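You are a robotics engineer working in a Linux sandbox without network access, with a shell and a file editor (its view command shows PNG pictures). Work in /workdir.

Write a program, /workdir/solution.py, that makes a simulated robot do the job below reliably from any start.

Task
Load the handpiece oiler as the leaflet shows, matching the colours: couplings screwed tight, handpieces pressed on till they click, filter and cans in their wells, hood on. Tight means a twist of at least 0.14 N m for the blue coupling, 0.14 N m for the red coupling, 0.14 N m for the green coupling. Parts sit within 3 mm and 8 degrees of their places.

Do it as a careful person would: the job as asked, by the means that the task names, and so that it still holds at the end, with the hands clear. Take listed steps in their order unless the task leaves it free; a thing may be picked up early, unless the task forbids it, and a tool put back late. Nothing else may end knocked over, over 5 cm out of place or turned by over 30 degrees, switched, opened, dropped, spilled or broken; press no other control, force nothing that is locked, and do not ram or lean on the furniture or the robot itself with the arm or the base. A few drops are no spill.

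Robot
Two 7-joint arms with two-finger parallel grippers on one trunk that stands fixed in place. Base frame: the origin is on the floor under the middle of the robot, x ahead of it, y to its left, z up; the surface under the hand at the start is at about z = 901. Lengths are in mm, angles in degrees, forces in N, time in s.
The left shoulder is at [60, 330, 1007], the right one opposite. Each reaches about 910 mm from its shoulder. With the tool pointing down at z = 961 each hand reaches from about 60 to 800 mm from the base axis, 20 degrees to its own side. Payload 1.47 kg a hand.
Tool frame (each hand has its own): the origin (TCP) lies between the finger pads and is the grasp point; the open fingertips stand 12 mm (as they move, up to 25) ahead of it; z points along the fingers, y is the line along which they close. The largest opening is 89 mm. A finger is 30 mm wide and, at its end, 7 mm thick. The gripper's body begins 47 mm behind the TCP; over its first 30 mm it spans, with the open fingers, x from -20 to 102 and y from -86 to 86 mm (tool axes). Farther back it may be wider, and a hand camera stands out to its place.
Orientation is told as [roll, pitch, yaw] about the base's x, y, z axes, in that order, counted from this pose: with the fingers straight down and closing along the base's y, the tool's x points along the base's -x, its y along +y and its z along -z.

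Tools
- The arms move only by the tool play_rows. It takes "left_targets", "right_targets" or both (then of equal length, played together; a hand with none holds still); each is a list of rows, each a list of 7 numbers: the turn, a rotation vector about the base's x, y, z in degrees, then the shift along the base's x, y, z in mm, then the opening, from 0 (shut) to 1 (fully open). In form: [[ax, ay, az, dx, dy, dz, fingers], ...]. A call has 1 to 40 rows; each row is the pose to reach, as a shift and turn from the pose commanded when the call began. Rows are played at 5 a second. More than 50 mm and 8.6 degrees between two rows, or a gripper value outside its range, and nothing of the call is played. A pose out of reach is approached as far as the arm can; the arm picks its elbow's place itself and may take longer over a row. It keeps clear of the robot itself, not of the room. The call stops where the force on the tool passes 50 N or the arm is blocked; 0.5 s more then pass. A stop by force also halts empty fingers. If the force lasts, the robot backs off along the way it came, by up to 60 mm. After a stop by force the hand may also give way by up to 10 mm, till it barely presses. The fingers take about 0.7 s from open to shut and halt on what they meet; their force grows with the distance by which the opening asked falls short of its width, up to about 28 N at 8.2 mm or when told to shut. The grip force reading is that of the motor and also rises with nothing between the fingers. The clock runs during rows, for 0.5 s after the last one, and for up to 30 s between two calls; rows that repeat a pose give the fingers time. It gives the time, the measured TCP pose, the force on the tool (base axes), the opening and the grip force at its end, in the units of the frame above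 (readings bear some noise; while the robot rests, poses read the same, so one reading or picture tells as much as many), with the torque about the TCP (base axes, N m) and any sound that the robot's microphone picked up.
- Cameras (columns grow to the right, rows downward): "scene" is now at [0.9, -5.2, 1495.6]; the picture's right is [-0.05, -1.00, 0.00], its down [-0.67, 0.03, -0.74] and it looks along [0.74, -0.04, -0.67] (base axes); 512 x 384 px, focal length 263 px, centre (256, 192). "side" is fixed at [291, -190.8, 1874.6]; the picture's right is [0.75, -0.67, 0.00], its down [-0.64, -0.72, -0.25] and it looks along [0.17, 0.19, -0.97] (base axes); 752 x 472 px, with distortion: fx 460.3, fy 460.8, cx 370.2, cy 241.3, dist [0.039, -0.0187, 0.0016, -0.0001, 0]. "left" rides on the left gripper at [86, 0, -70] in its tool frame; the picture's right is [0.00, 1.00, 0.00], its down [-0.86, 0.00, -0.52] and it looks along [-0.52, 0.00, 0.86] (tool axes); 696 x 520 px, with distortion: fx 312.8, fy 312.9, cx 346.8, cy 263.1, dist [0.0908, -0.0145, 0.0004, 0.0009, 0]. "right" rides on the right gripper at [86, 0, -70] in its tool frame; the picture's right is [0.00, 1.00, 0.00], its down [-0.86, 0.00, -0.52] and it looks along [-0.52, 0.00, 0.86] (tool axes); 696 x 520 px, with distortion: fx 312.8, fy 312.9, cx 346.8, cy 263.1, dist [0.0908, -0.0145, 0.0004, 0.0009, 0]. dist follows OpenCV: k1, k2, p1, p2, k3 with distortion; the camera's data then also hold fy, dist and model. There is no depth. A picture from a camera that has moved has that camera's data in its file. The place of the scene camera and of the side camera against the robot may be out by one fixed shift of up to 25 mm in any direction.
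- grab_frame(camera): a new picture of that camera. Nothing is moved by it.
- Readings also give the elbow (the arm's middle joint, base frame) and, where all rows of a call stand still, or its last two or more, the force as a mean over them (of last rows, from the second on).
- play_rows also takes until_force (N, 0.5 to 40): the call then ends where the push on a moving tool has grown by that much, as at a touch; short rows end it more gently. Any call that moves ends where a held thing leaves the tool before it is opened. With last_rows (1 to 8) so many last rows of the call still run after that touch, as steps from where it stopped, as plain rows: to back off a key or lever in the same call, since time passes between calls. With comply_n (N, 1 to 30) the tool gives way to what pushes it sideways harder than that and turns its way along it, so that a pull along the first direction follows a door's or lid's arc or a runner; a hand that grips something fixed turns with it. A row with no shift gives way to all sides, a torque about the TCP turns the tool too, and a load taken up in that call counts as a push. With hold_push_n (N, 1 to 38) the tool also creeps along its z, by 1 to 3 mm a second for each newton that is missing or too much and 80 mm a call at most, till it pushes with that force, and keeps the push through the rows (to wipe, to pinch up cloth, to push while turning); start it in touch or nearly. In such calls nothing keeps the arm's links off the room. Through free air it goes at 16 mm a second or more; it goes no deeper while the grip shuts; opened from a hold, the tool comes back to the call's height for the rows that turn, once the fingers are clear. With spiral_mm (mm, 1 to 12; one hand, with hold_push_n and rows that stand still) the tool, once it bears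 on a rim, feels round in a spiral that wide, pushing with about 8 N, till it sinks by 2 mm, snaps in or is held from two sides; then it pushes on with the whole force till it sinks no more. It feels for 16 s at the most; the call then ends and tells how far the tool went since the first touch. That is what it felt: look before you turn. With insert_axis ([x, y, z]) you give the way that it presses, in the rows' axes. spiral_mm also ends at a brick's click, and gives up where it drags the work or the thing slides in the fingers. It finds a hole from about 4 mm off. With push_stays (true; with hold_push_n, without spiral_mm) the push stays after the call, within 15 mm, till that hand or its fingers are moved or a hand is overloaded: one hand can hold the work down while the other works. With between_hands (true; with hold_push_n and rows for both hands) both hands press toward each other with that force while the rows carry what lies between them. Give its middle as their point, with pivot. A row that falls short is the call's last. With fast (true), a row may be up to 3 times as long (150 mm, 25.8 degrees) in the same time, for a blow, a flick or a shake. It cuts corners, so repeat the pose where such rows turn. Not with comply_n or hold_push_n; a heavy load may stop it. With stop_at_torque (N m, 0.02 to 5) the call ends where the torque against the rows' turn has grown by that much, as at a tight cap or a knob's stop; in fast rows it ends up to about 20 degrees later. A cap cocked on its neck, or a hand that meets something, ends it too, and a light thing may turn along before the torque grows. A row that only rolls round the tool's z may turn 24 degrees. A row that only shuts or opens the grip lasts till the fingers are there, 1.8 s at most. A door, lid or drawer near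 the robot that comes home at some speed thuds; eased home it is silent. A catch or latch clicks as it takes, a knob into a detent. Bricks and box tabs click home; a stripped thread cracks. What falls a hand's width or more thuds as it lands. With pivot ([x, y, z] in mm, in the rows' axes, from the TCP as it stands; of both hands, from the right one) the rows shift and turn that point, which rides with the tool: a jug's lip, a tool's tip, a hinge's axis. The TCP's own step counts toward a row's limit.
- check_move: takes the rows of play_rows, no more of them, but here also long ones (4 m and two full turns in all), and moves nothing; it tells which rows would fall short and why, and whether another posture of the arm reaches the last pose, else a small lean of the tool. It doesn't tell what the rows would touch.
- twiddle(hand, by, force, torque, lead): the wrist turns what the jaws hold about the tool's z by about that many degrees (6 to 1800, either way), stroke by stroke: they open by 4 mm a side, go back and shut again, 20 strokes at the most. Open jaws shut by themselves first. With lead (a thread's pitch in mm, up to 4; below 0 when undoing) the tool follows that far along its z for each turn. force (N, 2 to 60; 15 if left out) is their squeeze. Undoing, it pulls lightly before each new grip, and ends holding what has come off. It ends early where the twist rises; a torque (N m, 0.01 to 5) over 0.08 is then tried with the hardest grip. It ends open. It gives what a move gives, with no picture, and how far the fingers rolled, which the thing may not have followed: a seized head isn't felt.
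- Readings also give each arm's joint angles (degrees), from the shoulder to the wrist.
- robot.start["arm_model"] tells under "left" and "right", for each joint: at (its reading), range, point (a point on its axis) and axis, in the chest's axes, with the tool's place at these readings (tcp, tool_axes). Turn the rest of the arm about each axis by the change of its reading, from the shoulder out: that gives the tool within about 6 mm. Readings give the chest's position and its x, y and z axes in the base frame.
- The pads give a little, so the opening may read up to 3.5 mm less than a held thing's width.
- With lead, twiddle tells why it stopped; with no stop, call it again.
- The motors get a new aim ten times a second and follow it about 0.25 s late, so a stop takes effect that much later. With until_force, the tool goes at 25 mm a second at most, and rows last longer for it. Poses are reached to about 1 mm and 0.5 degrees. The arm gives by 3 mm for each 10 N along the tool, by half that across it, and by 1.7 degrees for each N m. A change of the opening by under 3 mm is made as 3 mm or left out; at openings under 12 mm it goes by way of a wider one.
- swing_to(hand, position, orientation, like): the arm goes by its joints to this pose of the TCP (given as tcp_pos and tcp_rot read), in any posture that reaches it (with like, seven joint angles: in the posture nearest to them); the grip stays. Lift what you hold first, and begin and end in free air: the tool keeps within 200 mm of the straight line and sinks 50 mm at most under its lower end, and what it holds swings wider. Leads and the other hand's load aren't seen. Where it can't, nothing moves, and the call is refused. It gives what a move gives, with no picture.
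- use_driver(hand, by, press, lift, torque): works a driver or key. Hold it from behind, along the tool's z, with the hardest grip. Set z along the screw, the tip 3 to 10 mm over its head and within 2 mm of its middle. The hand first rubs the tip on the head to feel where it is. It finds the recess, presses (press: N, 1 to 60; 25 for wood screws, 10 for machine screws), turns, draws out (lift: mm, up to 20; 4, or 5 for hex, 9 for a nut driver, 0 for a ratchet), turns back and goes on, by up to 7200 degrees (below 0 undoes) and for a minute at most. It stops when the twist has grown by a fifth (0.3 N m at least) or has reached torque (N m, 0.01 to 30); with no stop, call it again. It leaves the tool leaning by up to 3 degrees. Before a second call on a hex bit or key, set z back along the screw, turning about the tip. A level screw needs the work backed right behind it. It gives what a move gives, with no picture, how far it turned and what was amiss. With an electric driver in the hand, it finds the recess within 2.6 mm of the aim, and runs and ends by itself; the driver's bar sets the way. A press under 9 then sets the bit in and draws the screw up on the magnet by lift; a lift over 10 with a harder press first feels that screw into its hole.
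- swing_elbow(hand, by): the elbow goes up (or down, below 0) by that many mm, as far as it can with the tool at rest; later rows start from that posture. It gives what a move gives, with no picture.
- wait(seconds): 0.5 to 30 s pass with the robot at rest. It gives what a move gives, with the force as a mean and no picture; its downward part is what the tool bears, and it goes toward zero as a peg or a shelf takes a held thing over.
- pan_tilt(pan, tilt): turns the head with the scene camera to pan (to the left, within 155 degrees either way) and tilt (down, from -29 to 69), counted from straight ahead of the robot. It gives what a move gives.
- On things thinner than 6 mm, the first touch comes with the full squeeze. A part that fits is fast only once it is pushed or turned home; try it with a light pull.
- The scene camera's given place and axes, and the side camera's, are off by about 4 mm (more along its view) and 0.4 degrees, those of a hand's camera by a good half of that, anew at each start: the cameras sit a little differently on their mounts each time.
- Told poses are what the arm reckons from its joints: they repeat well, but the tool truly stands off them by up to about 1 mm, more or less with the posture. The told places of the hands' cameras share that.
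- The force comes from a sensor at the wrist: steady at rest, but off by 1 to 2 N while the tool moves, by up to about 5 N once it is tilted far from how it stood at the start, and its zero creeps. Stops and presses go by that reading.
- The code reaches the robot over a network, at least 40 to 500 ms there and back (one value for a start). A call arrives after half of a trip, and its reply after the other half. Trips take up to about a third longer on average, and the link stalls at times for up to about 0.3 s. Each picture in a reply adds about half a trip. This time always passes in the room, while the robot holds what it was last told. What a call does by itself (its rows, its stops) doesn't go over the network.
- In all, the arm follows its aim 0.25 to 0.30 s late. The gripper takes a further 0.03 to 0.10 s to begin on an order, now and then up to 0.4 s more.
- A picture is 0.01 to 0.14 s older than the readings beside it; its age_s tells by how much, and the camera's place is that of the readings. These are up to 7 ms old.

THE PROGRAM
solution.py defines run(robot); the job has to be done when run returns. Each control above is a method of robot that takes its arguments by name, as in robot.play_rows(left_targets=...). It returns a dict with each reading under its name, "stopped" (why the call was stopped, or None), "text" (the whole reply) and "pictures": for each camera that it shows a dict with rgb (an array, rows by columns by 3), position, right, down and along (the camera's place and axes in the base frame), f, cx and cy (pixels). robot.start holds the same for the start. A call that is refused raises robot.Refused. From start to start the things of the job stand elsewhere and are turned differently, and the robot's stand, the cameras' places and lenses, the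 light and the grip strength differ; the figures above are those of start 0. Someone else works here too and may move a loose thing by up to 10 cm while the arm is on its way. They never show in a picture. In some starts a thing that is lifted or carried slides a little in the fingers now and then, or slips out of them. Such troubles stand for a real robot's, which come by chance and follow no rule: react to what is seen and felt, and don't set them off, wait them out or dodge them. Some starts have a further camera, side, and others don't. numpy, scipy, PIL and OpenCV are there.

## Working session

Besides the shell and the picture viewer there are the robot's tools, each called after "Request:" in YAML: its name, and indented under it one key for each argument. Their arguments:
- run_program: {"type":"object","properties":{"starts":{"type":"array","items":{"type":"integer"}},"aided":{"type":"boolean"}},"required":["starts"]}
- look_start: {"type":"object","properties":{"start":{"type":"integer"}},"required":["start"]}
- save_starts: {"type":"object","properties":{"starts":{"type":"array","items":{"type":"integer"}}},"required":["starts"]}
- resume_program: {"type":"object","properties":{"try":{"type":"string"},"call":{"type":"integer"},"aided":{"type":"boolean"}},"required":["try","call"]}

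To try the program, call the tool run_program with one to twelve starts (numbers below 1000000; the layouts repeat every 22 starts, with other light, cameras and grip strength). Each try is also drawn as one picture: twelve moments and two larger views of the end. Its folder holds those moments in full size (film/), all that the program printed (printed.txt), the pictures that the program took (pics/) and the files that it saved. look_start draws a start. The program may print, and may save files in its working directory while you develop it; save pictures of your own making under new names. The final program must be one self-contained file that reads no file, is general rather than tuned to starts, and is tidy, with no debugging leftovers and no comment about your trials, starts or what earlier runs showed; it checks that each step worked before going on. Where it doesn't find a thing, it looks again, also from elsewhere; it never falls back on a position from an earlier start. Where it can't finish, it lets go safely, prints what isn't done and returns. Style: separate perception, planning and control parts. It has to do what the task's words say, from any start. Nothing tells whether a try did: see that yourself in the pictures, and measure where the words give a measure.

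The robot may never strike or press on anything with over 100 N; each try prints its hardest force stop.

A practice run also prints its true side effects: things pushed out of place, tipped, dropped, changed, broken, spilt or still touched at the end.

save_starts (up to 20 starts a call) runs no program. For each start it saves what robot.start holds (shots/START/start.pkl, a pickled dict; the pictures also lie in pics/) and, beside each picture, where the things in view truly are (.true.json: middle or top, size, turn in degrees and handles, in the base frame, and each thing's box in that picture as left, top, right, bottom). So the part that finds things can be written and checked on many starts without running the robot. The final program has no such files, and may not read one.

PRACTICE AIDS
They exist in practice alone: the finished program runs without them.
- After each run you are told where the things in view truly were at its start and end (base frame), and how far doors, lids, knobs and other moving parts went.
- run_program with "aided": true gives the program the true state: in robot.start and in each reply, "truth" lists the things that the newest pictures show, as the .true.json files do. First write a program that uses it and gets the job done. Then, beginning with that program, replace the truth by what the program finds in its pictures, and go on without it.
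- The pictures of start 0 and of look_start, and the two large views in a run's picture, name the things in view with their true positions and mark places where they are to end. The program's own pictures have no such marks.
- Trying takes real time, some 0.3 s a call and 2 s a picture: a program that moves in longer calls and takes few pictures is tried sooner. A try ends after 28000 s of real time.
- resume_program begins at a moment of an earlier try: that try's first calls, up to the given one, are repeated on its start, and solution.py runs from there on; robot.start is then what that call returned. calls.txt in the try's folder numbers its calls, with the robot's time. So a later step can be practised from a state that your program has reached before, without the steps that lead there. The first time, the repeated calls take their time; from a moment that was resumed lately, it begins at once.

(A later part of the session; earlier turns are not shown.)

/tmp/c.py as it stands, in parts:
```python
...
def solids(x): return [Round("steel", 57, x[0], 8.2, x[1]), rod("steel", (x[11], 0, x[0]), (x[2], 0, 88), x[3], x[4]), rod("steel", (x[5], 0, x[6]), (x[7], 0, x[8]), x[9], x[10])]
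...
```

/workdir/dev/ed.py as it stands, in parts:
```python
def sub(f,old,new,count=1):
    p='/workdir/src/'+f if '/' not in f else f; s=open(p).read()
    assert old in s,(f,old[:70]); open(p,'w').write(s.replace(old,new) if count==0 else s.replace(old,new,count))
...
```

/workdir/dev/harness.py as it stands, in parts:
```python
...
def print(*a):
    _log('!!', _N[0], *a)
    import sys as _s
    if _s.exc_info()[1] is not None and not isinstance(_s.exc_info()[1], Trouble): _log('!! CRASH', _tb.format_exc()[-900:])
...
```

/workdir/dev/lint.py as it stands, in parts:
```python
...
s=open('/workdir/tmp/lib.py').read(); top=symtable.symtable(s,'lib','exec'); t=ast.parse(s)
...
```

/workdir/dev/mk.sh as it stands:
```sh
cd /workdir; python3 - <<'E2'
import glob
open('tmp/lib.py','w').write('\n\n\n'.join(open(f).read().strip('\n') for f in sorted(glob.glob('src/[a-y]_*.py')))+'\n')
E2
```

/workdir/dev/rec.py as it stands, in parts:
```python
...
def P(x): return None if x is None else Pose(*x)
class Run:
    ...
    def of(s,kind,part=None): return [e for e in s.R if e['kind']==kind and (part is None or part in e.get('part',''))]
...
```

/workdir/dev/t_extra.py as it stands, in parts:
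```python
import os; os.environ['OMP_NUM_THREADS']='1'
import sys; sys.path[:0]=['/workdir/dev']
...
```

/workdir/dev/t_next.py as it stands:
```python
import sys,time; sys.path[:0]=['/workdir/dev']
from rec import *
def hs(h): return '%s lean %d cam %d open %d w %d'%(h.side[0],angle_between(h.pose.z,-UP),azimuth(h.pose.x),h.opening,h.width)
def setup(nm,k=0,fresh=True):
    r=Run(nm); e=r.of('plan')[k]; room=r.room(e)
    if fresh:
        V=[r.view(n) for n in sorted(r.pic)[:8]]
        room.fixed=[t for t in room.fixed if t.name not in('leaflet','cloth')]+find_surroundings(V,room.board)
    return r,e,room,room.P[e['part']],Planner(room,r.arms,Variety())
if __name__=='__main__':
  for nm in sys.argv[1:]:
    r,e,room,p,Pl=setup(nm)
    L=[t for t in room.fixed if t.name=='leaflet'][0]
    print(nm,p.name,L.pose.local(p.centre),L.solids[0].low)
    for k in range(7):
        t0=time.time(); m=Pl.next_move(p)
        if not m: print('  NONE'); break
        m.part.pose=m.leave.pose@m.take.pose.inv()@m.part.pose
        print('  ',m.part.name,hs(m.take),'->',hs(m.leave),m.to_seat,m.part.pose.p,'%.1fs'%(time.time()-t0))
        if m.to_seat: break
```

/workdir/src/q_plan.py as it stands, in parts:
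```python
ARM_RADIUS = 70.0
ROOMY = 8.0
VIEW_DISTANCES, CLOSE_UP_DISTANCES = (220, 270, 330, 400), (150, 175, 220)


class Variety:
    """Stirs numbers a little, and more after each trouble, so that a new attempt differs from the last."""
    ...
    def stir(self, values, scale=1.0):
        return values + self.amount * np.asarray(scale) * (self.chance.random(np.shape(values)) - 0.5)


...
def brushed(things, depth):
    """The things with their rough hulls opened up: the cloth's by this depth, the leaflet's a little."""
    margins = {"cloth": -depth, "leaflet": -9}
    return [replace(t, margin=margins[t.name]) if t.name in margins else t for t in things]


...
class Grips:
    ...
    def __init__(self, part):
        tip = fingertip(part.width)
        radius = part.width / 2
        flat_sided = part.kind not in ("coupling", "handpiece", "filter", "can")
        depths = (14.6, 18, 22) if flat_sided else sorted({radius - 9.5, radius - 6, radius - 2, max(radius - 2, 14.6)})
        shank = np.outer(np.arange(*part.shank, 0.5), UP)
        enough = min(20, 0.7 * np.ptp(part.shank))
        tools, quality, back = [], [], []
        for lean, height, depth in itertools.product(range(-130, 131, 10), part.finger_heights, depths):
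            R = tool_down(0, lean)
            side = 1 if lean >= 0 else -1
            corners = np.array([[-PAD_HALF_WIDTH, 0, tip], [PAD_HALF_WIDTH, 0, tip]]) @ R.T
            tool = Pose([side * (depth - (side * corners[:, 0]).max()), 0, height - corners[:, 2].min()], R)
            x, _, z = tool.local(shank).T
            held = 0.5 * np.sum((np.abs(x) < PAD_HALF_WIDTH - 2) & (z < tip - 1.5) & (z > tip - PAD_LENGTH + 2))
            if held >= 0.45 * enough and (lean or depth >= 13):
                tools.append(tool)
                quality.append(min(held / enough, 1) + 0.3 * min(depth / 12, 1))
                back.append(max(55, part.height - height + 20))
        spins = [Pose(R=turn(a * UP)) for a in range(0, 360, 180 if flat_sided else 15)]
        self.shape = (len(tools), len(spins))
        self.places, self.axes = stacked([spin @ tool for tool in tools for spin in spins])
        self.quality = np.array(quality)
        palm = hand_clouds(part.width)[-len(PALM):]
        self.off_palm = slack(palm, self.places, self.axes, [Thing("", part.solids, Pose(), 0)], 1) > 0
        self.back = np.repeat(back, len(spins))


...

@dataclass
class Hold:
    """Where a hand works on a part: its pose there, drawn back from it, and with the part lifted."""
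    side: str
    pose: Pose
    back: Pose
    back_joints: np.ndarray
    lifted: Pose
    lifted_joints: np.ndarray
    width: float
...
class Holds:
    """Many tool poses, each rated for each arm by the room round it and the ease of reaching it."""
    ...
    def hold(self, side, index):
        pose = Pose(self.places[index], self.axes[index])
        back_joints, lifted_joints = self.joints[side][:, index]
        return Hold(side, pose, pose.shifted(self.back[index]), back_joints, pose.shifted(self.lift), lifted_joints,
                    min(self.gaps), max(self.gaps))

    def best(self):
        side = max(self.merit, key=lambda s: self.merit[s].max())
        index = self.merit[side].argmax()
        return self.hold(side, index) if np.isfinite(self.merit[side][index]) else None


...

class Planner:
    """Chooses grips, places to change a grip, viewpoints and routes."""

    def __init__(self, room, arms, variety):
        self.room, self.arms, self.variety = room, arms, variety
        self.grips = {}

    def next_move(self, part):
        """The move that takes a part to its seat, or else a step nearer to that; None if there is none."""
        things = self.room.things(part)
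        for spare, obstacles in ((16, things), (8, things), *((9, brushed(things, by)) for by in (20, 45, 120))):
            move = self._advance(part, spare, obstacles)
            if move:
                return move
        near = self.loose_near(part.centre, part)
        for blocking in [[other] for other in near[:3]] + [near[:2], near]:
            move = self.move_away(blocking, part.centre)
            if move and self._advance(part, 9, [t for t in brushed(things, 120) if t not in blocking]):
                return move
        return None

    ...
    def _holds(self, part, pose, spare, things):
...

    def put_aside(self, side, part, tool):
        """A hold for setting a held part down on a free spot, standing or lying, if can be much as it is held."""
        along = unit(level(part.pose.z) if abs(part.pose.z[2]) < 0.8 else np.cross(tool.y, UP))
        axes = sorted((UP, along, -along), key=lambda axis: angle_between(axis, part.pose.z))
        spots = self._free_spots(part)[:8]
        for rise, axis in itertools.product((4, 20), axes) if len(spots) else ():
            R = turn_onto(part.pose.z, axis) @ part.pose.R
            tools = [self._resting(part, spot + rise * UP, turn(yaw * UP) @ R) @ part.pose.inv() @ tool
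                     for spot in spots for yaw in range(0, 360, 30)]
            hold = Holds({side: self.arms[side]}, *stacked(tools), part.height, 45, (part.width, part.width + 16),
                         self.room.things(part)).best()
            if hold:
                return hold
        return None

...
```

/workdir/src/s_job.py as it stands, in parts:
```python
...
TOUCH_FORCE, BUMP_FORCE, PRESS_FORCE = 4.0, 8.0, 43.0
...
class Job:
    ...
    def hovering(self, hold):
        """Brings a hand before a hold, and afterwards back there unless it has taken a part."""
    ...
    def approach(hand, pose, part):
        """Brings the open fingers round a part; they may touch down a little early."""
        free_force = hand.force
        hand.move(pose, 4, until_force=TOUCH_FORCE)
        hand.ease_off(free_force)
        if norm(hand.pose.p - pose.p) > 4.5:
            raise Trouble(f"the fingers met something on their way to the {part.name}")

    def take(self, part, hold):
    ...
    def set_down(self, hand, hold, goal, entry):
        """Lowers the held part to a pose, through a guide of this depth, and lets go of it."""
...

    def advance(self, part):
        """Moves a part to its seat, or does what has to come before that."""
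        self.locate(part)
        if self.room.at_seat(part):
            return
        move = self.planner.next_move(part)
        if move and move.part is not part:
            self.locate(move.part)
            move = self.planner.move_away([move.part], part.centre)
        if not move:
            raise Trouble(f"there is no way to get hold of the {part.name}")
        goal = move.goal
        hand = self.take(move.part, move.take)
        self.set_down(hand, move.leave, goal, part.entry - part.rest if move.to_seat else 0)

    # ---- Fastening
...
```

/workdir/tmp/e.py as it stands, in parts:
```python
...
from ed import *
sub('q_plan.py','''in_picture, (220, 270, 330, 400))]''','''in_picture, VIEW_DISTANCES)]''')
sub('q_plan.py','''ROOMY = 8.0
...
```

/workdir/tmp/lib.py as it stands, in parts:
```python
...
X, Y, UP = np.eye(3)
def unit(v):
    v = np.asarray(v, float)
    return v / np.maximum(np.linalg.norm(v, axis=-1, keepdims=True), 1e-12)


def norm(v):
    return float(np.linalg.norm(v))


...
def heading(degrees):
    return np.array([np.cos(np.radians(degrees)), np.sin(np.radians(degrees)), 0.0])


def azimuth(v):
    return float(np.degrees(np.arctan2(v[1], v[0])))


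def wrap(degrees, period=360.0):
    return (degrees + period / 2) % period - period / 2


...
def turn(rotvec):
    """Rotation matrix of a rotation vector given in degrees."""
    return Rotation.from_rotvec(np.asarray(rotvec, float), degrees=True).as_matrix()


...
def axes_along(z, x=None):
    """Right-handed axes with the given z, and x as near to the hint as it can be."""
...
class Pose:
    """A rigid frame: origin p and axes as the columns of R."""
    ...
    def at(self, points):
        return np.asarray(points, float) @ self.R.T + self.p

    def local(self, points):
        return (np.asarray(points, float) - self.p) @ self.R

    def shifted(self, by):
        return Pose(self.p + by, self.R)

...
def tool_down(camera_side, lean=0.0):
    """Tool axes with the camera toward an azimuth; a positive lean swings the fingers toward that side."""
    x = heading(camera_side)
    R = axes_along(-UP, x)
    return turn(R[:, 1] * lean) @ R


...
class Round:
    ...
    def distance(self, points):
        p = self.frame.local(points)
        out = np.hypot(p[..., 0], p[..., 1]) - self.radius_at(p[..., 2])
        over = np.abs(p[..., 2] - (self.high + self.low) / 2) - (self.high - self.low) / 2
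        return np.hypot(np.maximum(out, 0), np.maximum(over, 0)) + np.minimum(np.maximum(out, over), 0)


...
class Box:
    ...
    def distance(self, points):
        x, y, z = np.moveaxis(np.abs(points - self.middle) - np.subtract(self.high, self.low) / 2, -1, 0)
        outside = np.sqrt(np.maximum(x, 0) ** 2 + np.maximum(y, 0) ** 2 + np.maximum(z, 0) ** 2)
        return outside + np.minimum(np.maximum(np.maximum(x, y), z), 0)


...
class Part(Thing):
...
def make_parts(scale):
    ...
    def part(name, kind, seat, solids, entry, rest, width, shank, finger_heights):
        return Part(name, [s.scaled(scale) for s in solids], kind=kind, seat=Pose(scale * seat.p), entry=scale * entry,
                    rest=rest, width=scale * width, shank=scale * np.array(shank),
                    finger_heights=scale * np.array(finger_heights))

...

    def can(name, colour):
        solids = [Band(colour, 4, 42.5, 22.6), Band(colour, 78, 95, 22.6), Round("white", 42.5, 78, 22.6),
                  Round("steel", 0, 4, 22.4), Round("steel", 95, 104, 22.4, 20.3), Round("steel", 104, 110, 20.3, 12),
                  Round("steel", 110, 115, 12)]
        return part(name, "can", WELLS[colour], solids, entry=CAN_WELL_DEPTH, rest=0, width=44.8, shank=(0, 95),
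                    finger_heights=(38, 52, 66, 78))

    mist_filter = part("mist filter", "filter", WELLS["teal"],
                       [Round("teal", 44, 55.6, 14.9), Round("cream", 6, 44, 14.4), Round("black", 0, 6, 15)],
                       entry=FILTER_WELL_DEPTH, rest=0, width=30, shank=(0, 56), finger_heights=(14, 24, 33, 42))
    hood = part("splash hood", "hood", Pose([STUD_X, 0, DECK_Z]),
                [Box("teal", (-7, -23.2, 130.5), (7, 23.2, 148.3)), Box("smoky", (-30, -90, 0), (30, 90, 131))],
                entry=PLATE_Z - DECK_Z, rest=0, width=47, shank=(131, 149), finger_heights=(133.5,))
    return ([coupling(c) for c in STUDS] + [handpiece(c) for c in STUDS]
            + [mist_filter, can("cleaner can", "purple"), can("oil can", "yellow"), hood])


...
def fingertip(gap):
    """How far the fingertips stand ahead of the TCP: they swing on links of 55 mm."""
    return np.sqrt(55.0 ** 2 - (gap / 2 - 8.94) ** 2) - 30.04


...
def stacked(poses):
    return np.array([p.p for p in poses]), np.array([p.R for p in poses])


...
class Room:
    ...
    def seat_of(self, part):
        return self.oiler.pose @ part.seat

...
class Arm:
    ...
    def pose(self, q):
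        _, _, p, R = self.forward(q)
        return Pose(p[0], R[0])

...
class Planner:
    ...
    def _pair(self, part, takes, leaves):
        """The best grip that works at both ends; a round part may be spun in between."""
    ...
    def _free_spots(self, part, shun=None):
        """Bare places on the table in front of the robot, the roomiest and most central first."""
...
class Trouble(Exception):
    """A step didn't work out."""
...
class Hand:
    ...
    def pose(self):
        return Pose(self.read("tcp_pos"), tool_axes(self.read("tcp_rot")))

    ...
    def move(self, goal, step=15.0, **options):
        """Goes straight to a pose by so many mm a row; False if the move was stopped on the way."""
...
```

```bash
cd /workdir; cat dev/extra.py; cat dev/limit.py; cat dev/harness.py; cat dev/ed.py; grep -n "def tool_down" -A6 src/a_geom.py; grep -n "def lowest_point" -A4 src/*.py
```

```text
MOST_TROUBLES = 12
_loc = Job.locate
def _locate(self, part):
    global VIEW_DISTANCES
    _loc(self, part)
    if part.kind == 'handpiece' and part.pose.z[2] > .9 and (part.fastened or not self.room.near_seat(part)):
        hand = self.nearest_hand(part.centre); head = part.pose.at(part.solids[-1].middle)
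        far = self.look_at(hand, [head], [(0, 45)] * 4, part)
        keep = VIEW_DISTANCES; VIEW_DISTANCES = (150, 175, 220)
        try: near = self.look_at(hand, [head], [(0, 35)] * 3 + [(35, 65)] * 3, part)
        finally: VIEW_DISTANCES = keep
        _rec('extra', part=part.name, far=[(v.n, _pp(v.camera)) for v in far], near=[(v.n, _pp(v.camera)) for v in near])
Job.locate = _locate
MOST_TROUBLES = 10


# ---------------------------------------------------------------- dev harness (not in the final program)
import pickle as _pk, time as _time, traceback as _tb, functools as _ft
np.set_printoptions(precision=1, suppress=True, linewidth=200)
_print = print
_T = {}; _J = []; _N = [0]; _REC = []
def _log(*a):
    with open('log.txt', 'a') as f: _print(*a, file=f)
def print(*a):
    _log('!!', _N[0], *a)
    import sys as _s
    if _s.exc_info()[1] is not None and not isinstance(_s.exc_info()[1], Trouble): _log('!! CRASH', _tb.format_exc()[-900:])
def _upd(r):
    for t in r.get('truth') or []:
        if 'size' in t: _T[t['name'].replace('-ringed', '')] = dict(t, n=_N[0])
def _pp(p): return None if p is None else (p.p.copy(), p.R.copy())
def _state():
    j = _J[0]; r = j.room
    d = dict(n=_N[0], truth=dict(_T), readings={k: v for k, v in j.hands['left'].link.readings.items() if k not in ('pictures', 'text', 'truth')},
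             hands={s: dict(mount=_pp(h.mount), told=_pp(h.told_mount), load=h.load and h.load.name, lit=_pp(h.load_in_tool), aim=_pp(h.aim), opening=h.opening) for s, h in j.hands.items()})
    if r:
        d.update(oiler=_pp(r.oiler.pose), scale=r.scale, parts={p.name: (_pp(p.pose), p.done, p.lost) for p in r.parts},
                 fixed=[(t.name, _pp(t.pose), t.margin, [(type(s).__name__, s.colour, s.low, s.high) + ((s.radius,) if isinstance(s, Round) else ()) for s in t.solids]) for t in r.fixed if t.name != 'oiler'])
    return d
def _rec(kind, **k):
    with open('rec.pkl', 'ab') as f: _pk.dump(dict(_state(), kind=kind, **k), f)
_call0, _pic0 = Link.call, Link.picture
def _call(self, control, **a):
    h = a.get('hand') or ('left' if 'left_targets' in a else 'right')
    _N[0] += 1
    try: r = _call0(self, control, **a)
    except Trouble as e: _log(_N[0], 'REFUSED', e, np.array(a.get('position', 0)), np.array(a.get('like', 0))); _N[0] -= 0; raise
    _upd(r)
    if control != 'wait' or r.get('heard'):
        o = {k: v for k, v in a.items() if k not in ('hand', 'position', 'orientation', 'like') and not k.endswith('targets')}
        x = {k: v for k, v in r.items() if not k.startswith(('left', 'right', 'chest', 'head', 'time', 'text', 'stopped', 'truth', 'pictures'))}
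        rows = a.get(h + '_targets')
        _log(_N[0], '%.0f' % r['time'], h[0], control[:5], np.array(rows[-1][3:6]) if rows else '', o or '', 'at', r[h + '_tcp_pos'], r[h + '_tcp_rot'],
             *(('F', r[h + '_force'], r[h + '_wrist_torque']) if control != 'swing_to' else ('q', np.round(r[h + '_joint angles']).astype(int))), 'gap', r[h + '_finger_gap'], (r['stopped'] or '')[:110], x or '')
    return r
def _pic(self, camera):
    _N[0] += 1
    r = self.robot.grab_frame(camera=camera); _upd(r); _log(_N[0], 'PIC', camera)
    p = dict(r['pictures'][camera]); p['n'] = _N[0]
    _rec('pic', cam=camera)
    return p
Link.call, Link.picture = _call, _pic
_vi = View.__init__
def _vinit(self, p): _vi(self, p); self.n = p.get('n')
View.__init__ = _vinit
_ji = Job.__init__
def _jinit(self, robot): _J[:] = [self]; _ji(self, robot); _upd(robot.start); _rec('init', model=robot.start['arm_model'])
Job.__init__ = _jinit
def _cmp(part, pose):
    if pose is None: return 'None'
    r = _J[0].room; t = _T.get(part.name)
    c = np.vstack([pose.at(s.corners(24)) for s in part.solids]); l = np.vstack([s.corners(24) for s in part.solids])
    mid = pose.at((l.min(0) + l.max(0)) / 2)
    s = 'foot %s tilt %.1f az %.0f yaw %.1f' % (pose.p, angle_between(pose.z, UP), azimuth(pose.z), azimuth(pose.x))
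    if norm(level(pose.p - r.seat_of(part).p)) < 20: s += ' seatoff %s' % r.seat_of(part).local(pose.p)
    if t: s += ' | TRUE(%d) err %s tilt %s yaw %.0f' % (t['n'], mid - t['centre'], t['tilt'], wrap(t['yaw'] + 90))
    return s
def _wrapf(owner, name, say):
    f = owner[name] if isinstance(owner, dict) else getattr(owner, name)
    def g(*a, **k):
        t0 = _time.process_time(); pre = say(None, *a, **k) if getattr(say, 'pre', 0) else None
        r = f(*a, **k); m = say([r], *a, **k)
        if m: _log('   ', name, m, '(%.1fs)' % (_time.process_time() - t0))
        return r
    if isinstance(owner, dict): owner[name] = g
    else: setattr(owner, name, g)
def _pre(f): f.pre = 1; return f
def _hs(h): return 'None' if not h else '%s lean %d cam %d open %d' % (h.side[0], angle_between(h.pose.z, -UP), azimuth(h.pose.x), h.opening)
_G = globals()
_wrapf(Room, 'find', _pre(lambda r, self, part, views, *a: _rec('find', part=part.name, views=[(v.n, _pp(v.camera)) for v in views]) if r is None else '%s %s' % (part.name, _cmp(part, r[0]))))
_wrapf(_G, 'find_held', _pre(lambda r, sights, part, tool, *a: _rec('held', part=part.name, views=[(s.view.n, _pp(s.view.camera)) for s in sights], tool=_pp(tool)) if r is None else
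       '%s sure %.2f slid %s %.1f %s' % (part.name, r[0][1], tool.R.T @ (r[0][0].p - part.pose.p), angle_between(r[0][0].z, part.pose.z), _cmp(part, r[0][0]))))
def _anch(r, sight, oiler):
    view = sight.view
    if r is None: view.before = view.camera; return
    return 'pic %s %s shift %s' % (view.n, r[0], (view.camera @ view.before.inv()).at(oiler.pose.at([0, 0, 50])) - oiler.pose.at([0, 0, 50]))
_wrapf(_G, 'anchor', _pre(_anch))
_wrapf(_G, 'find_oiler', lambda r, *a: str(r[0] and (r[0][0].p, round(azimuth(r[0][0].x), 1), round(r[0][1], 3))))
_wrapf(_G, 'find_mount', lambda r, *a: '%s %.2f' % (r[0][0].p, r[0][1]))
_wrapf(_G, 'find_seated', lambda r, *a: 'sure %.2f' % r[0][1])
_wrapf(_G, 'find_part', lambda r, *a: 'sure %.2f' % r[0][1] if r[0][1] < .6 else '')
_wrapf(_G, 'find_surroundings', lambda r, *a: str([(t.name, t.pose.p.round(), np.round(t.solids[0].low), np.round(t.solids[0].high)) for t in r[0]]).replace('array', ''))
_wrapf(_G, 'route', lambda r, arm, a, b, *x: '' if r[0] else (_rec('route', a=a, b=b, y=arm.shoulder[1]), 'NONE %s %s' % (a, b))[1])
_wrapf(_G, 'viewpoints', lambda r, *a: '' if r[0] else 'NONE')
_wrapf(Room, 'moved', lambda r, *a: r[0] and str([p.name for p in r[0]]))
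_wrapf(Room, 'shift_of', _pre(lambda r, self, part, views: _rec('shift', part=part.name, views=[(v.n, _pp(v.camera)) for v in views]) if r is None else '%s %s' % (r[0], _cmp(part, part.pose.shifted(0 if r[0] is None else r[0])))))
_wrapf(Planner, 'next_move', _pre(lambda r, self, part, *a: _rec('plan', part=part.name) if r is None else 'NONE' if not r[0] else '%s: %s -> %s seat %s merit %.1f' % (r[0].part.name, _hs(r[0].take), _hs(r[0].leave), r[0].to_seat, r[0].merit)))
_wrapf(Job, 'load', _pre(lambda r, self, part: (_rec('load', part=part.name), _log('======', _N[0], part.name))[0] if r is None else 'DONE ' + part.name))
_run = run
def run(robot):
    t0 = _time.time()
    try: _run(robot)
    except BaseException: _log('!! CRASH', _tb.format_exc()[-900:])
    j = _J[0]
    print('calls', _N[0], 'sim %.0f s' % j.hands['left'].link.readings['time'], 'real %.0f s' % (_time.time() - t0), 'cpu %.0f' % _time.process_time(), 'done', j.room and sum(p.done for p in j.room.parts))
def sub(f,old,new,count=1):
    p='/workdir/src/'+f if '/' not in f else f; s=open(p).read()
    assert old in s,(f,old[:70]); open(p,'w').write(s.replace(old,new) if count==0 else s.replace(old,new,count))
def between(f,a,b,new):
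    p='/workdir/src/'+f if '/' not in f else f; s=open(p).read()
    i=s.index(a); j=s.index(b,i+1) if b else len(s); open(p,'w').write(s[:i]+new+s[j:])
138:def tool_down(camera_side, lean=0.0):
139-    """Tool axes with the camera toward an azimuth; a positive lean swings the fingers toward that side."""
140-    x = heading(camera_side)
141-    R = axes_along(-UP, x)
142-    return turn(R[:, 1] * lean) @ R
143-
144-
src/e_find.py:153:def lowest_point(part, pose):
src/e_find.py-154-    return min(pose.at(s.corners(24))[:, 2].min() for s in part.solids)
src/e_find.py-155-
src/e_find.py-156-
src/e_find.py-157-def resting_poses(part):
```

```bash
cd /workdir; cp -r src tmp/src_022; python3 - <<'E'
import sys; sys.path[:0]=['dev']
from ed import *
sub('q_plan.py','''ROOMY = 8.0
''','''ROOMY = 8.0
FINGER_THICKNESS, RUN_UP = 12.5, 10.0  # a push starts with the fingers' backs so far behind the part
''')
sub('q_plan.py','''class Planner:
''','''@dataclass
class Push:
    """The shut fingers slide a part by a shift, starting from a hold behind it."""
    hold: Hold
    shift: np.ndarray


class Planner:
''')
sub('q_plan.py','''    def put_aside(self''','''    def push_clear(self, part):
        """The shortest push that slides a lying part about lengthwise to where the fingers get round it."""
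        ways = [self.room.oiler.pose.x, self.room.oiler.pose.y, heading(azimuth(part.pose.z))]
        pushes = [self._push(part, sense * way) for way in ways for sense in (1, -1) if abs(way @ part.pose.z) > 0.6]
        return min(filter(None, pushes), key=lambda push: self.variety.stir(norm(push.shift), 400), default=None)

    def _push(self, part, way):
        things = brushed(self.room.things(part), 20)
        skin = part.pose.at(np.vstack([solid.skin() for solid in part.solids]))
        behind = skin[skin @ way < min(skin @ way) + 3].mean(0) - (FINGER_THICKNESS + RUN_UP) * way
        tools, quality = [], []
        for side, lean, aside, depth in itertools.product((90, -90), range(-30, 31, 10), range(-12, 13, 4), (2, 6)):
            R = tool_down(azimuth(way) + side, lean)
            tools.append(Pose(behind - R @ [aside, 0, fingertip(0) - depth], R))
            quality.append(depth / 10 - abs(aside) / 15)
        places, axes = stacked(tools)
        holds = Holds(self.arms, places, axes, 60, 0, (0,), things + [part])
        for shift in np.outer(range(30, 210, 15), way):
            onward = Holds(self.arms, places + RUN_UP * way + shift, axes, 60, 0, (0,), things)
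            holds.merit = {side: np.minimum(merit, onward.merit[side]) for side, merit in holds.merit.items()}
            if not holds.best() or min(thing.distance(skin + shift).min() for thing in things) < -3:
                break
            if self._holds(part, part.pose.shifted(shift - 15 * way), 16, things).best():
                holds.merit = {side: merit + quality for side, merit in holds.merit.items()}
                return Push(holds.best(), shift)
        return None

    def put_aside(self''')
sub('s_job.py','''    def advance(self, part):''','''    def push_clear(self, part):
        """Slides a part that the fingers can't get round to where they can."""
        push = self.planner.push_clear(part)
        if not push:
            raise Trouble(f"there is no way to get hold of the {part.name}")
        run_up = RUN_UP * unit(push.shift)
        with self.hovering(push.hold) as hand:
            self.approach(hand, push.hold.pose, part)
            touching = hand.aim.shifted(run_up)
            hand.move(touching.shifted(push.shift), 4, until_force=TOUCH_FORCE)
            part.pose = part.pose.shifted(hand.aim.p - touching.p)
            hand.move(hand.aim.shifted(-run_up / 2))

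    def advance(self, part):''')
sub('s_job.py','''        if not move:
            raise Trouble(f"there is no way to get hold of the {part.name}")
        goal = move.goal
        hand = self.take(move.part, move.take)
        self.set_down(hand, move.leave, goal, part.entry - part.rest if move.to_seat else 0)
''','''        if move:
            goal = move.goal
            hand = self.take(move.part, move.take)
            self.set_down(hand, move.leave, goal, part.entry - part.rest if move.to_seat else 0)
        else:
            self.push_clear(part)
''')
E
sh dev/mk.sh; python3 dev/lint.py
cat > dev/t_push.py <<'E'
import os; os.environ['OMP_NUM_THREADS']='1'
import sys,time; sys.path[:0]=['/workdir/dev']
from t_next import *
from multiprocessing import Pool
def chain(r,room,p,Pl):
    o=''; t0=time.time()
    for n in range(6):
        m=Pl.next_move(p)
        if not m:
            u=Pl.push_clear(p)
            if not u: o+=' NONE'; break
            o+=' [PUSH %s %s]'%(np.round(room.oiler.pose.R.T@u.shift)[:2],hs(u.hold)); p.pose=p.pose.shifted(u.shift); continue
        m.part.pose=m.goal
        o+=' [%s%s]'%(m.part.name[0]+'h ' if m.part is not p else '',hs(m.take).replace('lean ','').replace('cam ','').replace('open ',''))
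        if m.to_seat: break
    return o+' %.0fs'%(time.time()-t0)
N=['021_start%d'%k for k in range(308,318)]+['022_start%d'%k for k in range(318,330) if k!=320]
def one(j):
    g=np.random.default_rng(j); r=Run(N[j%len(N)])
    name=g.choice(['blue handpiece','red handpiece','green handpiece','red handpiece','green coupling','mist filter','cleaner can','oil can'])
    e=r.of('plan',name)[0]; room=r.room(e); p=room.P[name]; Pl=Planner(room,r.arms,Variety())
    side=g.choice(['front','right','left'],p=[.3,.7,0] if p.kind in('handpiece','coupling') else [.3,0.1,.6])
    out={'front':-X,'right':-Y,'left':Y}[side]; al=np.cross(UP,out)
    for tr in range(200):
        az=azimuth(room.oiler.pose.R@al)+g.choice([0,180])+g.normal(0,12); t=g.uniform(-70,70)
        R=axes_along(heading(az),np.cross(UP,heading(az))*g.choice([1,-1]))
        sk=np.vstack([s.skin(4) for s in p.solids])
        c=room.oiler.pose.at(out*200+al*t); p.pose=Pose(c+p.width/2*UP-R@(p.height/2*UP),R)
        B=room.oiler.solids[6]; d=(room.oiler.pose.local(p.pose.at(sk))@out).min()-abs(np.array(B.high)@out)
        p.pose=p.pose.shifted(-(d-g.uniform(0,6))*room.oiler.pose.R@out)
        if min(t.distance(p.pose.at(sk)).min() for t in room.things(p))>-.6: break
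    return '%d %s %s %s t %d az %d:'%(j,N[j%len(N)][-3:],name,side,t,wrap(az-azimuth(room.oiler.pose.x)))+chain(r,room,p,Pl)
if __name__=='__main__':
    if len(sys.argv)==1:
        r,e,room,p,Pl=setup('022_start320',-9,False); print(chain(r,room,p,Pl))
        r,e,room,p,Pl=setup('022_start320',-1,False); print(chain(r,room,p,Pl))
    else:
        with Pool(2) as pool:
            for o in pool.imap(one,range(int(sys.argv[1]),int(sys.argv[2])) if len(sys.argv)==3 else map(int,sys.argv[1].split(','))): print(o,flush=True)
E
python3 dev/t_push.py; timeout 500 python3 dev/t_push.py 0 40
```

```text
lint done
 [PUSH [-105.   -1.] r lean 0 cam 85 open 0 w 0] [r 12 174 35 w 19] 17s
 [PUSH [-105.   -0.] r lean 0 cam 85 open 0 w 0] [r 10 179 35 w 19] 18s
0 308 cleaner can front t -67 az 97: [r 42 80 57 w 41] 2s
1 309 red handpiece right t 62 az -176: [PUSH [45.  0.] r lean 0 cam 92 open 0 w 0] [r 19 -173 34 w 18] [r 0 45 34 w 18] 37s
2 310 cleaner can front t -57 az -94: NONE 27s
3 311 cleaner can front t 11 az -84: [PUSH [   0. -105.] l lean 0 cam -179 open 0 w 0] [r 9 95 63 w 47] 36s
4 312 mist filter left t -3 az 2: [sh l 29 -2 55 w 45] [oh l 0 -29 53 w 43] [l 0 -89 70 w 54] [r 19 13 45 w 29] 35s
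5 313 mist filter left t 61 az 176: [oh l 0 0 56 w 46] [l 39 -95 65 w 57] [r 9 122 47 w 31] 17s
6 314 red handpiece right t -23 az -167: [PUSH [-73. -16.] r lean 0 cam 95 open 0 w 0] [r 70 5 36 w 20] 23s
7 315 oil can left t 44 az -179: NONE 16s
8 316 mist filter left t 40 az 163: [oh l 0 -30 53 w 43] [l 0 68 69 w 53] [r 24 -124 44 w 28] 16s
9 317 red handpiece front t 38 az 70: [r 19 55 36 w 20] 1s
10 318 cleaner can front t -49 az 80: [PUSH [ 0. 60.] l lean 0 cam -170 open 0 w 0] [l 60 -90 60 w 44] 34s
11 319 red handpiece right t -65 az 14: [r 0 22 37 w 21] [l 50 -57 37 w 21] [r 9 89 37 w 21] 35s
12 321 green coupling right t -44 az 8: [r 0 -91 42 w 34] [l 9 -135 41 w 25] 4s
13 322 oil can left t 43 az 5: NONE 17s
14 323 red handpiece right t 50 az 161: NONE 13s
15 324 oil can left t 48 az 172: [l 33 4 62 w 46] 2s
16 325 green coupling right t -21 az -167: [bh r 0 90 29 w 19] [r 0 -80 50 w 34] [r 30 57 41 w 25] 12s
17 326 mist filter front t -18 az 83: [r 0 161 71 w 55] [r 40 44 46 w 30] 4s
18 327 oil can left t 11 az -162: NONE 16s
19 328 green coupling right t -61 az 4: [r 0 -80 52 w 36] [l 10 -131 43 w 27] 3s
20 329 oil can left t 68 az 169: [l 60 -4 60 w 44] 2s
21 308 green handpiece right t -57 az 158: [r 29 -25 26 w 18] [r 0 35 34 w 18] [r 0 35 34 w 18] [r 0 35 34 w 18] [r 0 35 34 w 18] [r 0 35 34 w 18] 173s
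22 309 cleaner can front t 21 az -105: [r 39 -103 58 w 42] 2s
23 310 blue handpiece right t -54 az 179: [PUSH [-75.  -0.] r lean 0 cam 93 open 0 w 0] [l 70 2 35 w 19] 23s
24 311 red handpiece right t 62 az 177: NONE 12s
25 312 green coupling front t -18 az -96: [r 0 171 50 w 34] [l 10 -135 41 w 25] 3s
26 313 cleaner can front t 29 az -76: [r 35 91 62 w 46] [r 9 44 62 w 46] 26s
27 314 blue handpiece right t -24 az -168: [PUSH [-59. -12.] r lean 9 cam 94 open 0 w 0] [r 70 4 36 w 20] [l 0 -14 36 w 20] 29s
28 315 mist filter left t 63 az 179: [l 0 -91 70 w 54] [r 30 44 45 w 29] 4s
29 316 oil can left t 16 az 175: NONE 15s
30 317 blue handpiece right t -54 az 168: NONE 17s
31 318 green coupling front t -3 az 97: [l 0 -163 50 w 34] [r 10 135 41 w 25] 3s
32 319 oil can left t 23 az 20: [l 9 -151 63 w 47] [r 40 44 63 w 47] 22s
33 321 oil can left t 6 az -1: NONE 17s
34 322 blue handpiece right t 55 az 0: NONE 20s
35 323 blue handpiece right t 57 az -17: NONE 15s
36 324 red handpiece right t -13 az -3: NONE 25s
37 325 red handpiece right t 28 az 164: [PUSH [75.  0.] r lean 0 cam 86 open 0 w 0] [r 19 160 35 w 19] [r 0 45 35 w 19] 44s
```

```bash
cd /workdir; python3 - <<'E'
import sys; sys.path[:0]=['dev']
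from ed import *
sub('/workdir/dev/t_push.py','def one(j):','def case(j):')
sub('/workdir/dev/t_push.py','''    return '%d %s %s %s t %d az %d:'%(j,N[j%len(N)][-3:],name,side,t,wrap(az-azimuth(room.oiler.pose.x)))+chain(r,room,p,Pl)
''','''    return '%d %s %s %s t %d az %d:'%(j,N[j%len(N)][-3:],name,side,t,wrap(az-azimuth(room.oiler.pose.x))),r,room,p,Pl
def one(j):
    c=case(j); return c[0]+chain(*c[1:])
''')
E
cat > tmp/d1.py <<'E'
import sys; sys.path[:0]=['/workdir/dev']
from t_push import *
for j in map(int,sys.argv[1:]):
    s,r,room,part,Pl=case(j); print(s, room.oiler.pose.p, room.oiler.pose.local(part.pose.p))
    for way in [sense*w for w in (room.oiler.pose.x,room.oiler.pose.y) for sense in(1,-1) if abs(w@part.pose.z)>.6]:
        things = brushed(room.things(part), 20)
        skin = part.pose.at(np.vstack([solid.skin() for solid in part.solids]))
        behind = skin[skin @ way < min(skin @ way) + 3].mean(0) - (FINGER_THICKNESS + RUN_UP) * way
        tools=[]
        for side, lean, aside, depth in itertools.product((90, -90), range(-30, 31, 10), range(-12, 13, 4), (2, 6)):
            R = tool_down(azimuth(way) + side, lean); tools.append(Pose(behind - R @ [aside, 0, fingertip(0) - depth], R))
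        places, axes = stacked(tools)
        def why(pl,T):
            return {t.name:int((Holds({},pl,axes,60,0,(0,),[t]).room>=0).sum()) for t in T if (Holds({},pl,axes,60,0,(0,),[t]).room>=0).sum()<len(pl)}
        holds = Holds(Pl.arms, places, axes, 60, 0, (0,), things + [part])
        print('  way',np.round(room.oiler.pose.R.T@way)[:2],(holds.room>=0).sum(),{s:np.isfinite(m).sum() for s,m in holds.merit.items()},why(places,things+[part]) if not holds.best() else '')
        if not holds.best(): continue
        for shift in np.outer(range(30, 210, 15), way):
            onward = Holds(Pl.arms, places + RUN_UP * way + shift, axes, 60, 0, (0,), things)
            holds.merit = {side: np.minimum(merit, onward.merit[side]) for side, merit in holds.merit.items()}
            if not holds.best(): print('    hand blocked',norm(shift),why(places+RUN_UP*way+shift,things)); break
            b=[t.name for t in things if t.distance(skin+shift).min()<-3]
            if b: print('    part blocked',norm(shift),b); break
            if Pl._holds(part, part.pose.shifted(shift - 15 * way), 16, things).best(): print('    ok',norm(shift)); break
E
python3 tmp/d1.py 2 7 13 14 24 30 34 35 36 | sed 's/np.int64//g'
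```

```text
2 310 cleaner can front t -57 az -94: [610.7  70.5 899.3] [-110.9  112.5   21.6]
  way [0. 1.] 6 {'left': (6), 'right': (6)} 
    hand blocked 60.00000000000001 {'oiler': 181, 'blue coupling': 192, 'red coupling': 192, 'blue handpiece': 90, 'red handpiece': 148, 'splash hood': 104}
  way [-0. -1.] 117 {'left': (117), 'right': (74)} 
    hand blocked 90.0 {'oiler': 178, 'blue coupling': 188, 'red coupling': 188, 'blue handpiece': 99, 'red handpiece': 144, 'splash hood': 94}
7 315 oil can left t 44 az -179: [642.3 -67.  906.4] [ 11.7 126.8  22.1]
  way [1. 0.] 196 {'left': (196), 'right': (140)} 
    part blocked 45.0 ['splash hood']
  way [-1. -0.] 0 {'left': (0), 'right': (0)} {'oiler': 142, 'blue handpiece': 184, 'mist filter': 152, 'cleaner can': 188, 'splash hood': 9}
13 322 oil can left t 43 az 5: [662.9 -94.2 910.9] [-101.5  127.7   22.5]
  way [1. 0.] 196 {'left': (196), 'right': (114)} 
    part blocked 45.00000000000001 ['splash hood']
  way [-1. -0.] 0 {'left': (0), 'right': (0)} {'oiler': 173, 'mist filter': 161, 'cleaner can': 195, 'splash hood': 1}
14 323 red handpiece right t 50 az 161: [593.1 165.9 907.6] [  95.  -130.3    9.7]
  way [1. 0.] 16 {'left': (16), 'right': (12)} 
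    part blocked 44.99999999999999 ['leaflet']
  way [-1. -0.] 0 {'left': (0), 'right': (0)} {'table': 188, 'board': 116, 'oiler': 152, 'leaflet': 0}
24 311 red handpiece right t 62 az 177: [590.5  33.9 915.8] [ 113.7 -125.9   10.7]
  way [ 1. -0.] 48 {'left': (14), 'right': (48)} 
    hand blocked 29.999999999999996 {'table': 192, 'board': 132, 'oiler': 78, 'peg': 195, 'green coupling': 182, 'green handpiece': 162}
  way [-1.  0.] 0 {'left': (0), 'right': (0)} {'table': 192, 'oiler': 148, 'leaflet': 0}
30 317 blue handpiece right t -54 az 168: [ 644.4 -114.8  911.1] [  -4.9 -131.    10.5]
  way [ 1. -0.] 128 {'left': (50), 'right': (128)} 
    part blocked 60.00000000000001 ['peg']
  way [-1.  0.] 0 {'left': (0), 'right': (0)} {'table': 192, 'board': 128, 'oiler': 78, 'peg': 194, 'green coupling': 150, 'red handpiece': 111, 'green handpiece': 152}
34 322 blue handpiece right t 55 az 0: [662.9 -94.2 910.9] [   7.2 -125.7   10.1]
  way [1. 0.] 58 {'left': (0), 'right': (58)} 
    part blocked 75.0 ['leaflet']
  way [-1. -0.] 104 {'left': (0), 'right': (0)} {'table': 188, 'board': 120, 'oiler': 148}
35 323 blue handpiece right t 57 az -17: [593.1 165.9 907.6] [  12.1 -113.9    9.7]
  way [1. 0.] 46 {'left': (46), 'right': (28)} 
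    part blocked 44.99999999999999 ['leaflet']
  way [-1. -0.] 0 {'left': (0), 'right': (0)} {'table': 188, 'board': 116, 'oiler': 164, 'leaflet': 0}
36 324 red handpiece right t -13 az -3: [599.2  10.4 913.9] [ -63.6 -118.8   10.3]
  way [1. 0.] 6 {'left': (0), 'right': (6)} 
    hand blocked 105.00000000000001 {'table': 192, 'board': 120, 'oiler': 50, 'peg': 116, 'green coupling': 164, 'green handpiece': 170}
  way [-1. -0.] 54 {'left': (0), 'right': (52)} 
    part blocked 60.00000000000001 ['mist filter']
```

```bash
cd /workdir; cat > tmp/d2.py <<'E'
import sys; sys.path[:0]=['/workdir/dev']
from t_push import *
s,r,room,part,Pl=case(21); print(s, room.oiler.pose.p, room.scale)
m=Pl.next_move(part); part.pose=m.goal; print(part.pose.p,part.pose.R)
things=room.things(part)
takes=Pl._holds(part,part.pose,16,things); seat=Pl._holds(part,room.seat_of(part).shifted(part.rest*UP),16,things)
G=Pl.grips[part.kind]
def show(h):
    for side in h.merit:
        ok=np.isfinite(h.merit[side]).reshape(G.shape)
        lean=np.round([np.degrees(np.arctan2(a[0,2],-a[2,2])) for a in G.axes[::G.shape[1]]]).astype(int)
        print(side,{int(l):[int(k*15) for k in np.flatnonzero(ok[lean==l].any(0))] for l in np.unique(lean) if ok[lean==l].any() and abs(l)>=40})
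show(takes); print('seat'); show(seat)
print(Pl._free_spots(part)[:10])
for spot in Pl._free_spots(part)[:10]:
    print(spot,[(yaw,bool(Pl._pair(part,takes,th)),bool(Pl._pair(part,th,seat))) for yaw in range(0,360,60) for th in [Pl._holds(part,Pose(spot,turn(yaw*UP)),16,things)]])
E
python3 tmp/d2.py | sed 's/True/T/g; s/False/-/g'
```

```text
21 308 green handpiece right t -57 az 158: [602.  -66.2 907.3] 0.9289200148647407
[386.5 -93.6 908.7] [[ 0.6  0.  -0.8]
 [-0.8  0.  -0.6]
 [-0.   1.  -0. ]]
left {-130: [90], -120: [90], -110: [90], -100: [90], -90: [90], 90: [270], 100: [270], 110: [270], 120: [270], 130: [270]}
right {-130: [90], -120: [90], -110: [90], -100: [90], -90: [90], -80: [90], -70: [90], -60: [90]}
seat
left {-80: [165, 180], -70: [150, 165, 180, 195], -60: [165, 180, 195], -50: [150, 165, 180, 195, 210], -40: [165, 180, 195, 210], 40: [0, 15, 30, 345], 50: [0, 15, 30, 330, 345], 60: [0, 15, 345], 70: [0, 15, 330, 345], 80: [0, 330, 345]}
right {-80: [150, 165, 180, 225, 240, 255, 270, 285], -70: [150, 165, 180, 195, 225, 240, 255, 270, 285, 300], -60: [150, 165, 180, 195, 225, 240, 255, 270, 285, 300], -50: [150, 165, 180, 195, 225, 240, 255, 270, 285, 300], -40: [165, 180, 195, 225, 240, 255, 270, 285, 300, 315], 40: [0, 15, 30, 45, 60, 75, 90, 105, 120, 135, 345], 50: [0, 15, 45, 60, 75, 90, 105, 120, 330, 345], 60: [0, 15, 30, 45, 60, 75, 90, 105, 120, 330, 345], 70: [0, 15, 30, 45, 60, 75, 90, 105, 120, 330, 345], 80: [0, 15, 30, 45, 60, 75, 90, 105, 120, 330, 345]}
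[[ 350.   -60.   899.4]
 [ 310.     0.   899.4]
 [ 390.   -60.   899.4]
 [ 310.   -60.   899.4]
 [ 390.  -120.   899.4]
 [ 350.  -120.   899.4]
 [ 310.    60.   899.4]
 [ 310.  -120.   899.4]
 [ 310.   120.   899.4]
 [ 350.   180.   899.4]]
[350.  -60.  899.4] [(0, -, T), (60, -, T), (120, -, T), (180, -, T), (240, -, T), (300, -, T)]
[310.    0.  899.4] [(0, -, T), (60, -, T), (120, -, T), (180, -, T), (240, -, T), (300, -, T)]
[390.  -60.  899.4] [(0, -, T), (60, -, T), (120, -, T), (180, -, T), (240, -, T), (300, -, T)]
[310.  -60.  899.4] [(0, -, T), (60, -, T), (120, -, T), (180, -, T), (240, -, T), (300, -, T)]
[ 390.  -120.   899.4] [(0, -, T), (60, -, T), (120, -, T), (180, -, T), (240, -, T), (300, -, T)]
[ 350.  -120.   899.4] [(0, -, T), (60, -, T), (120, -, T), (180, -, T), (240, -, T), (300, -, T)]
[310.   60.  899.4] [(0, -, T), (60, -, T), (120, -, T), (180, -, T), (240, -, T), (300, -, T)]
[ 310.  -120.   899.4] [(0, -, T), (60, -, T), (120, -, T), (180, -, T), (240, -, T), (300, -, T)]
[310.  120.  899.4] [(0, -, T), (60, -, T), (120, -, T), (180, -, T), (240, -, T), (300, -, T)]
[350.  180.  899.4] [(0, -, T), (60, -, T), (120, -, T), (180, -, T), (240, -, T), (300, -, T)]
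```

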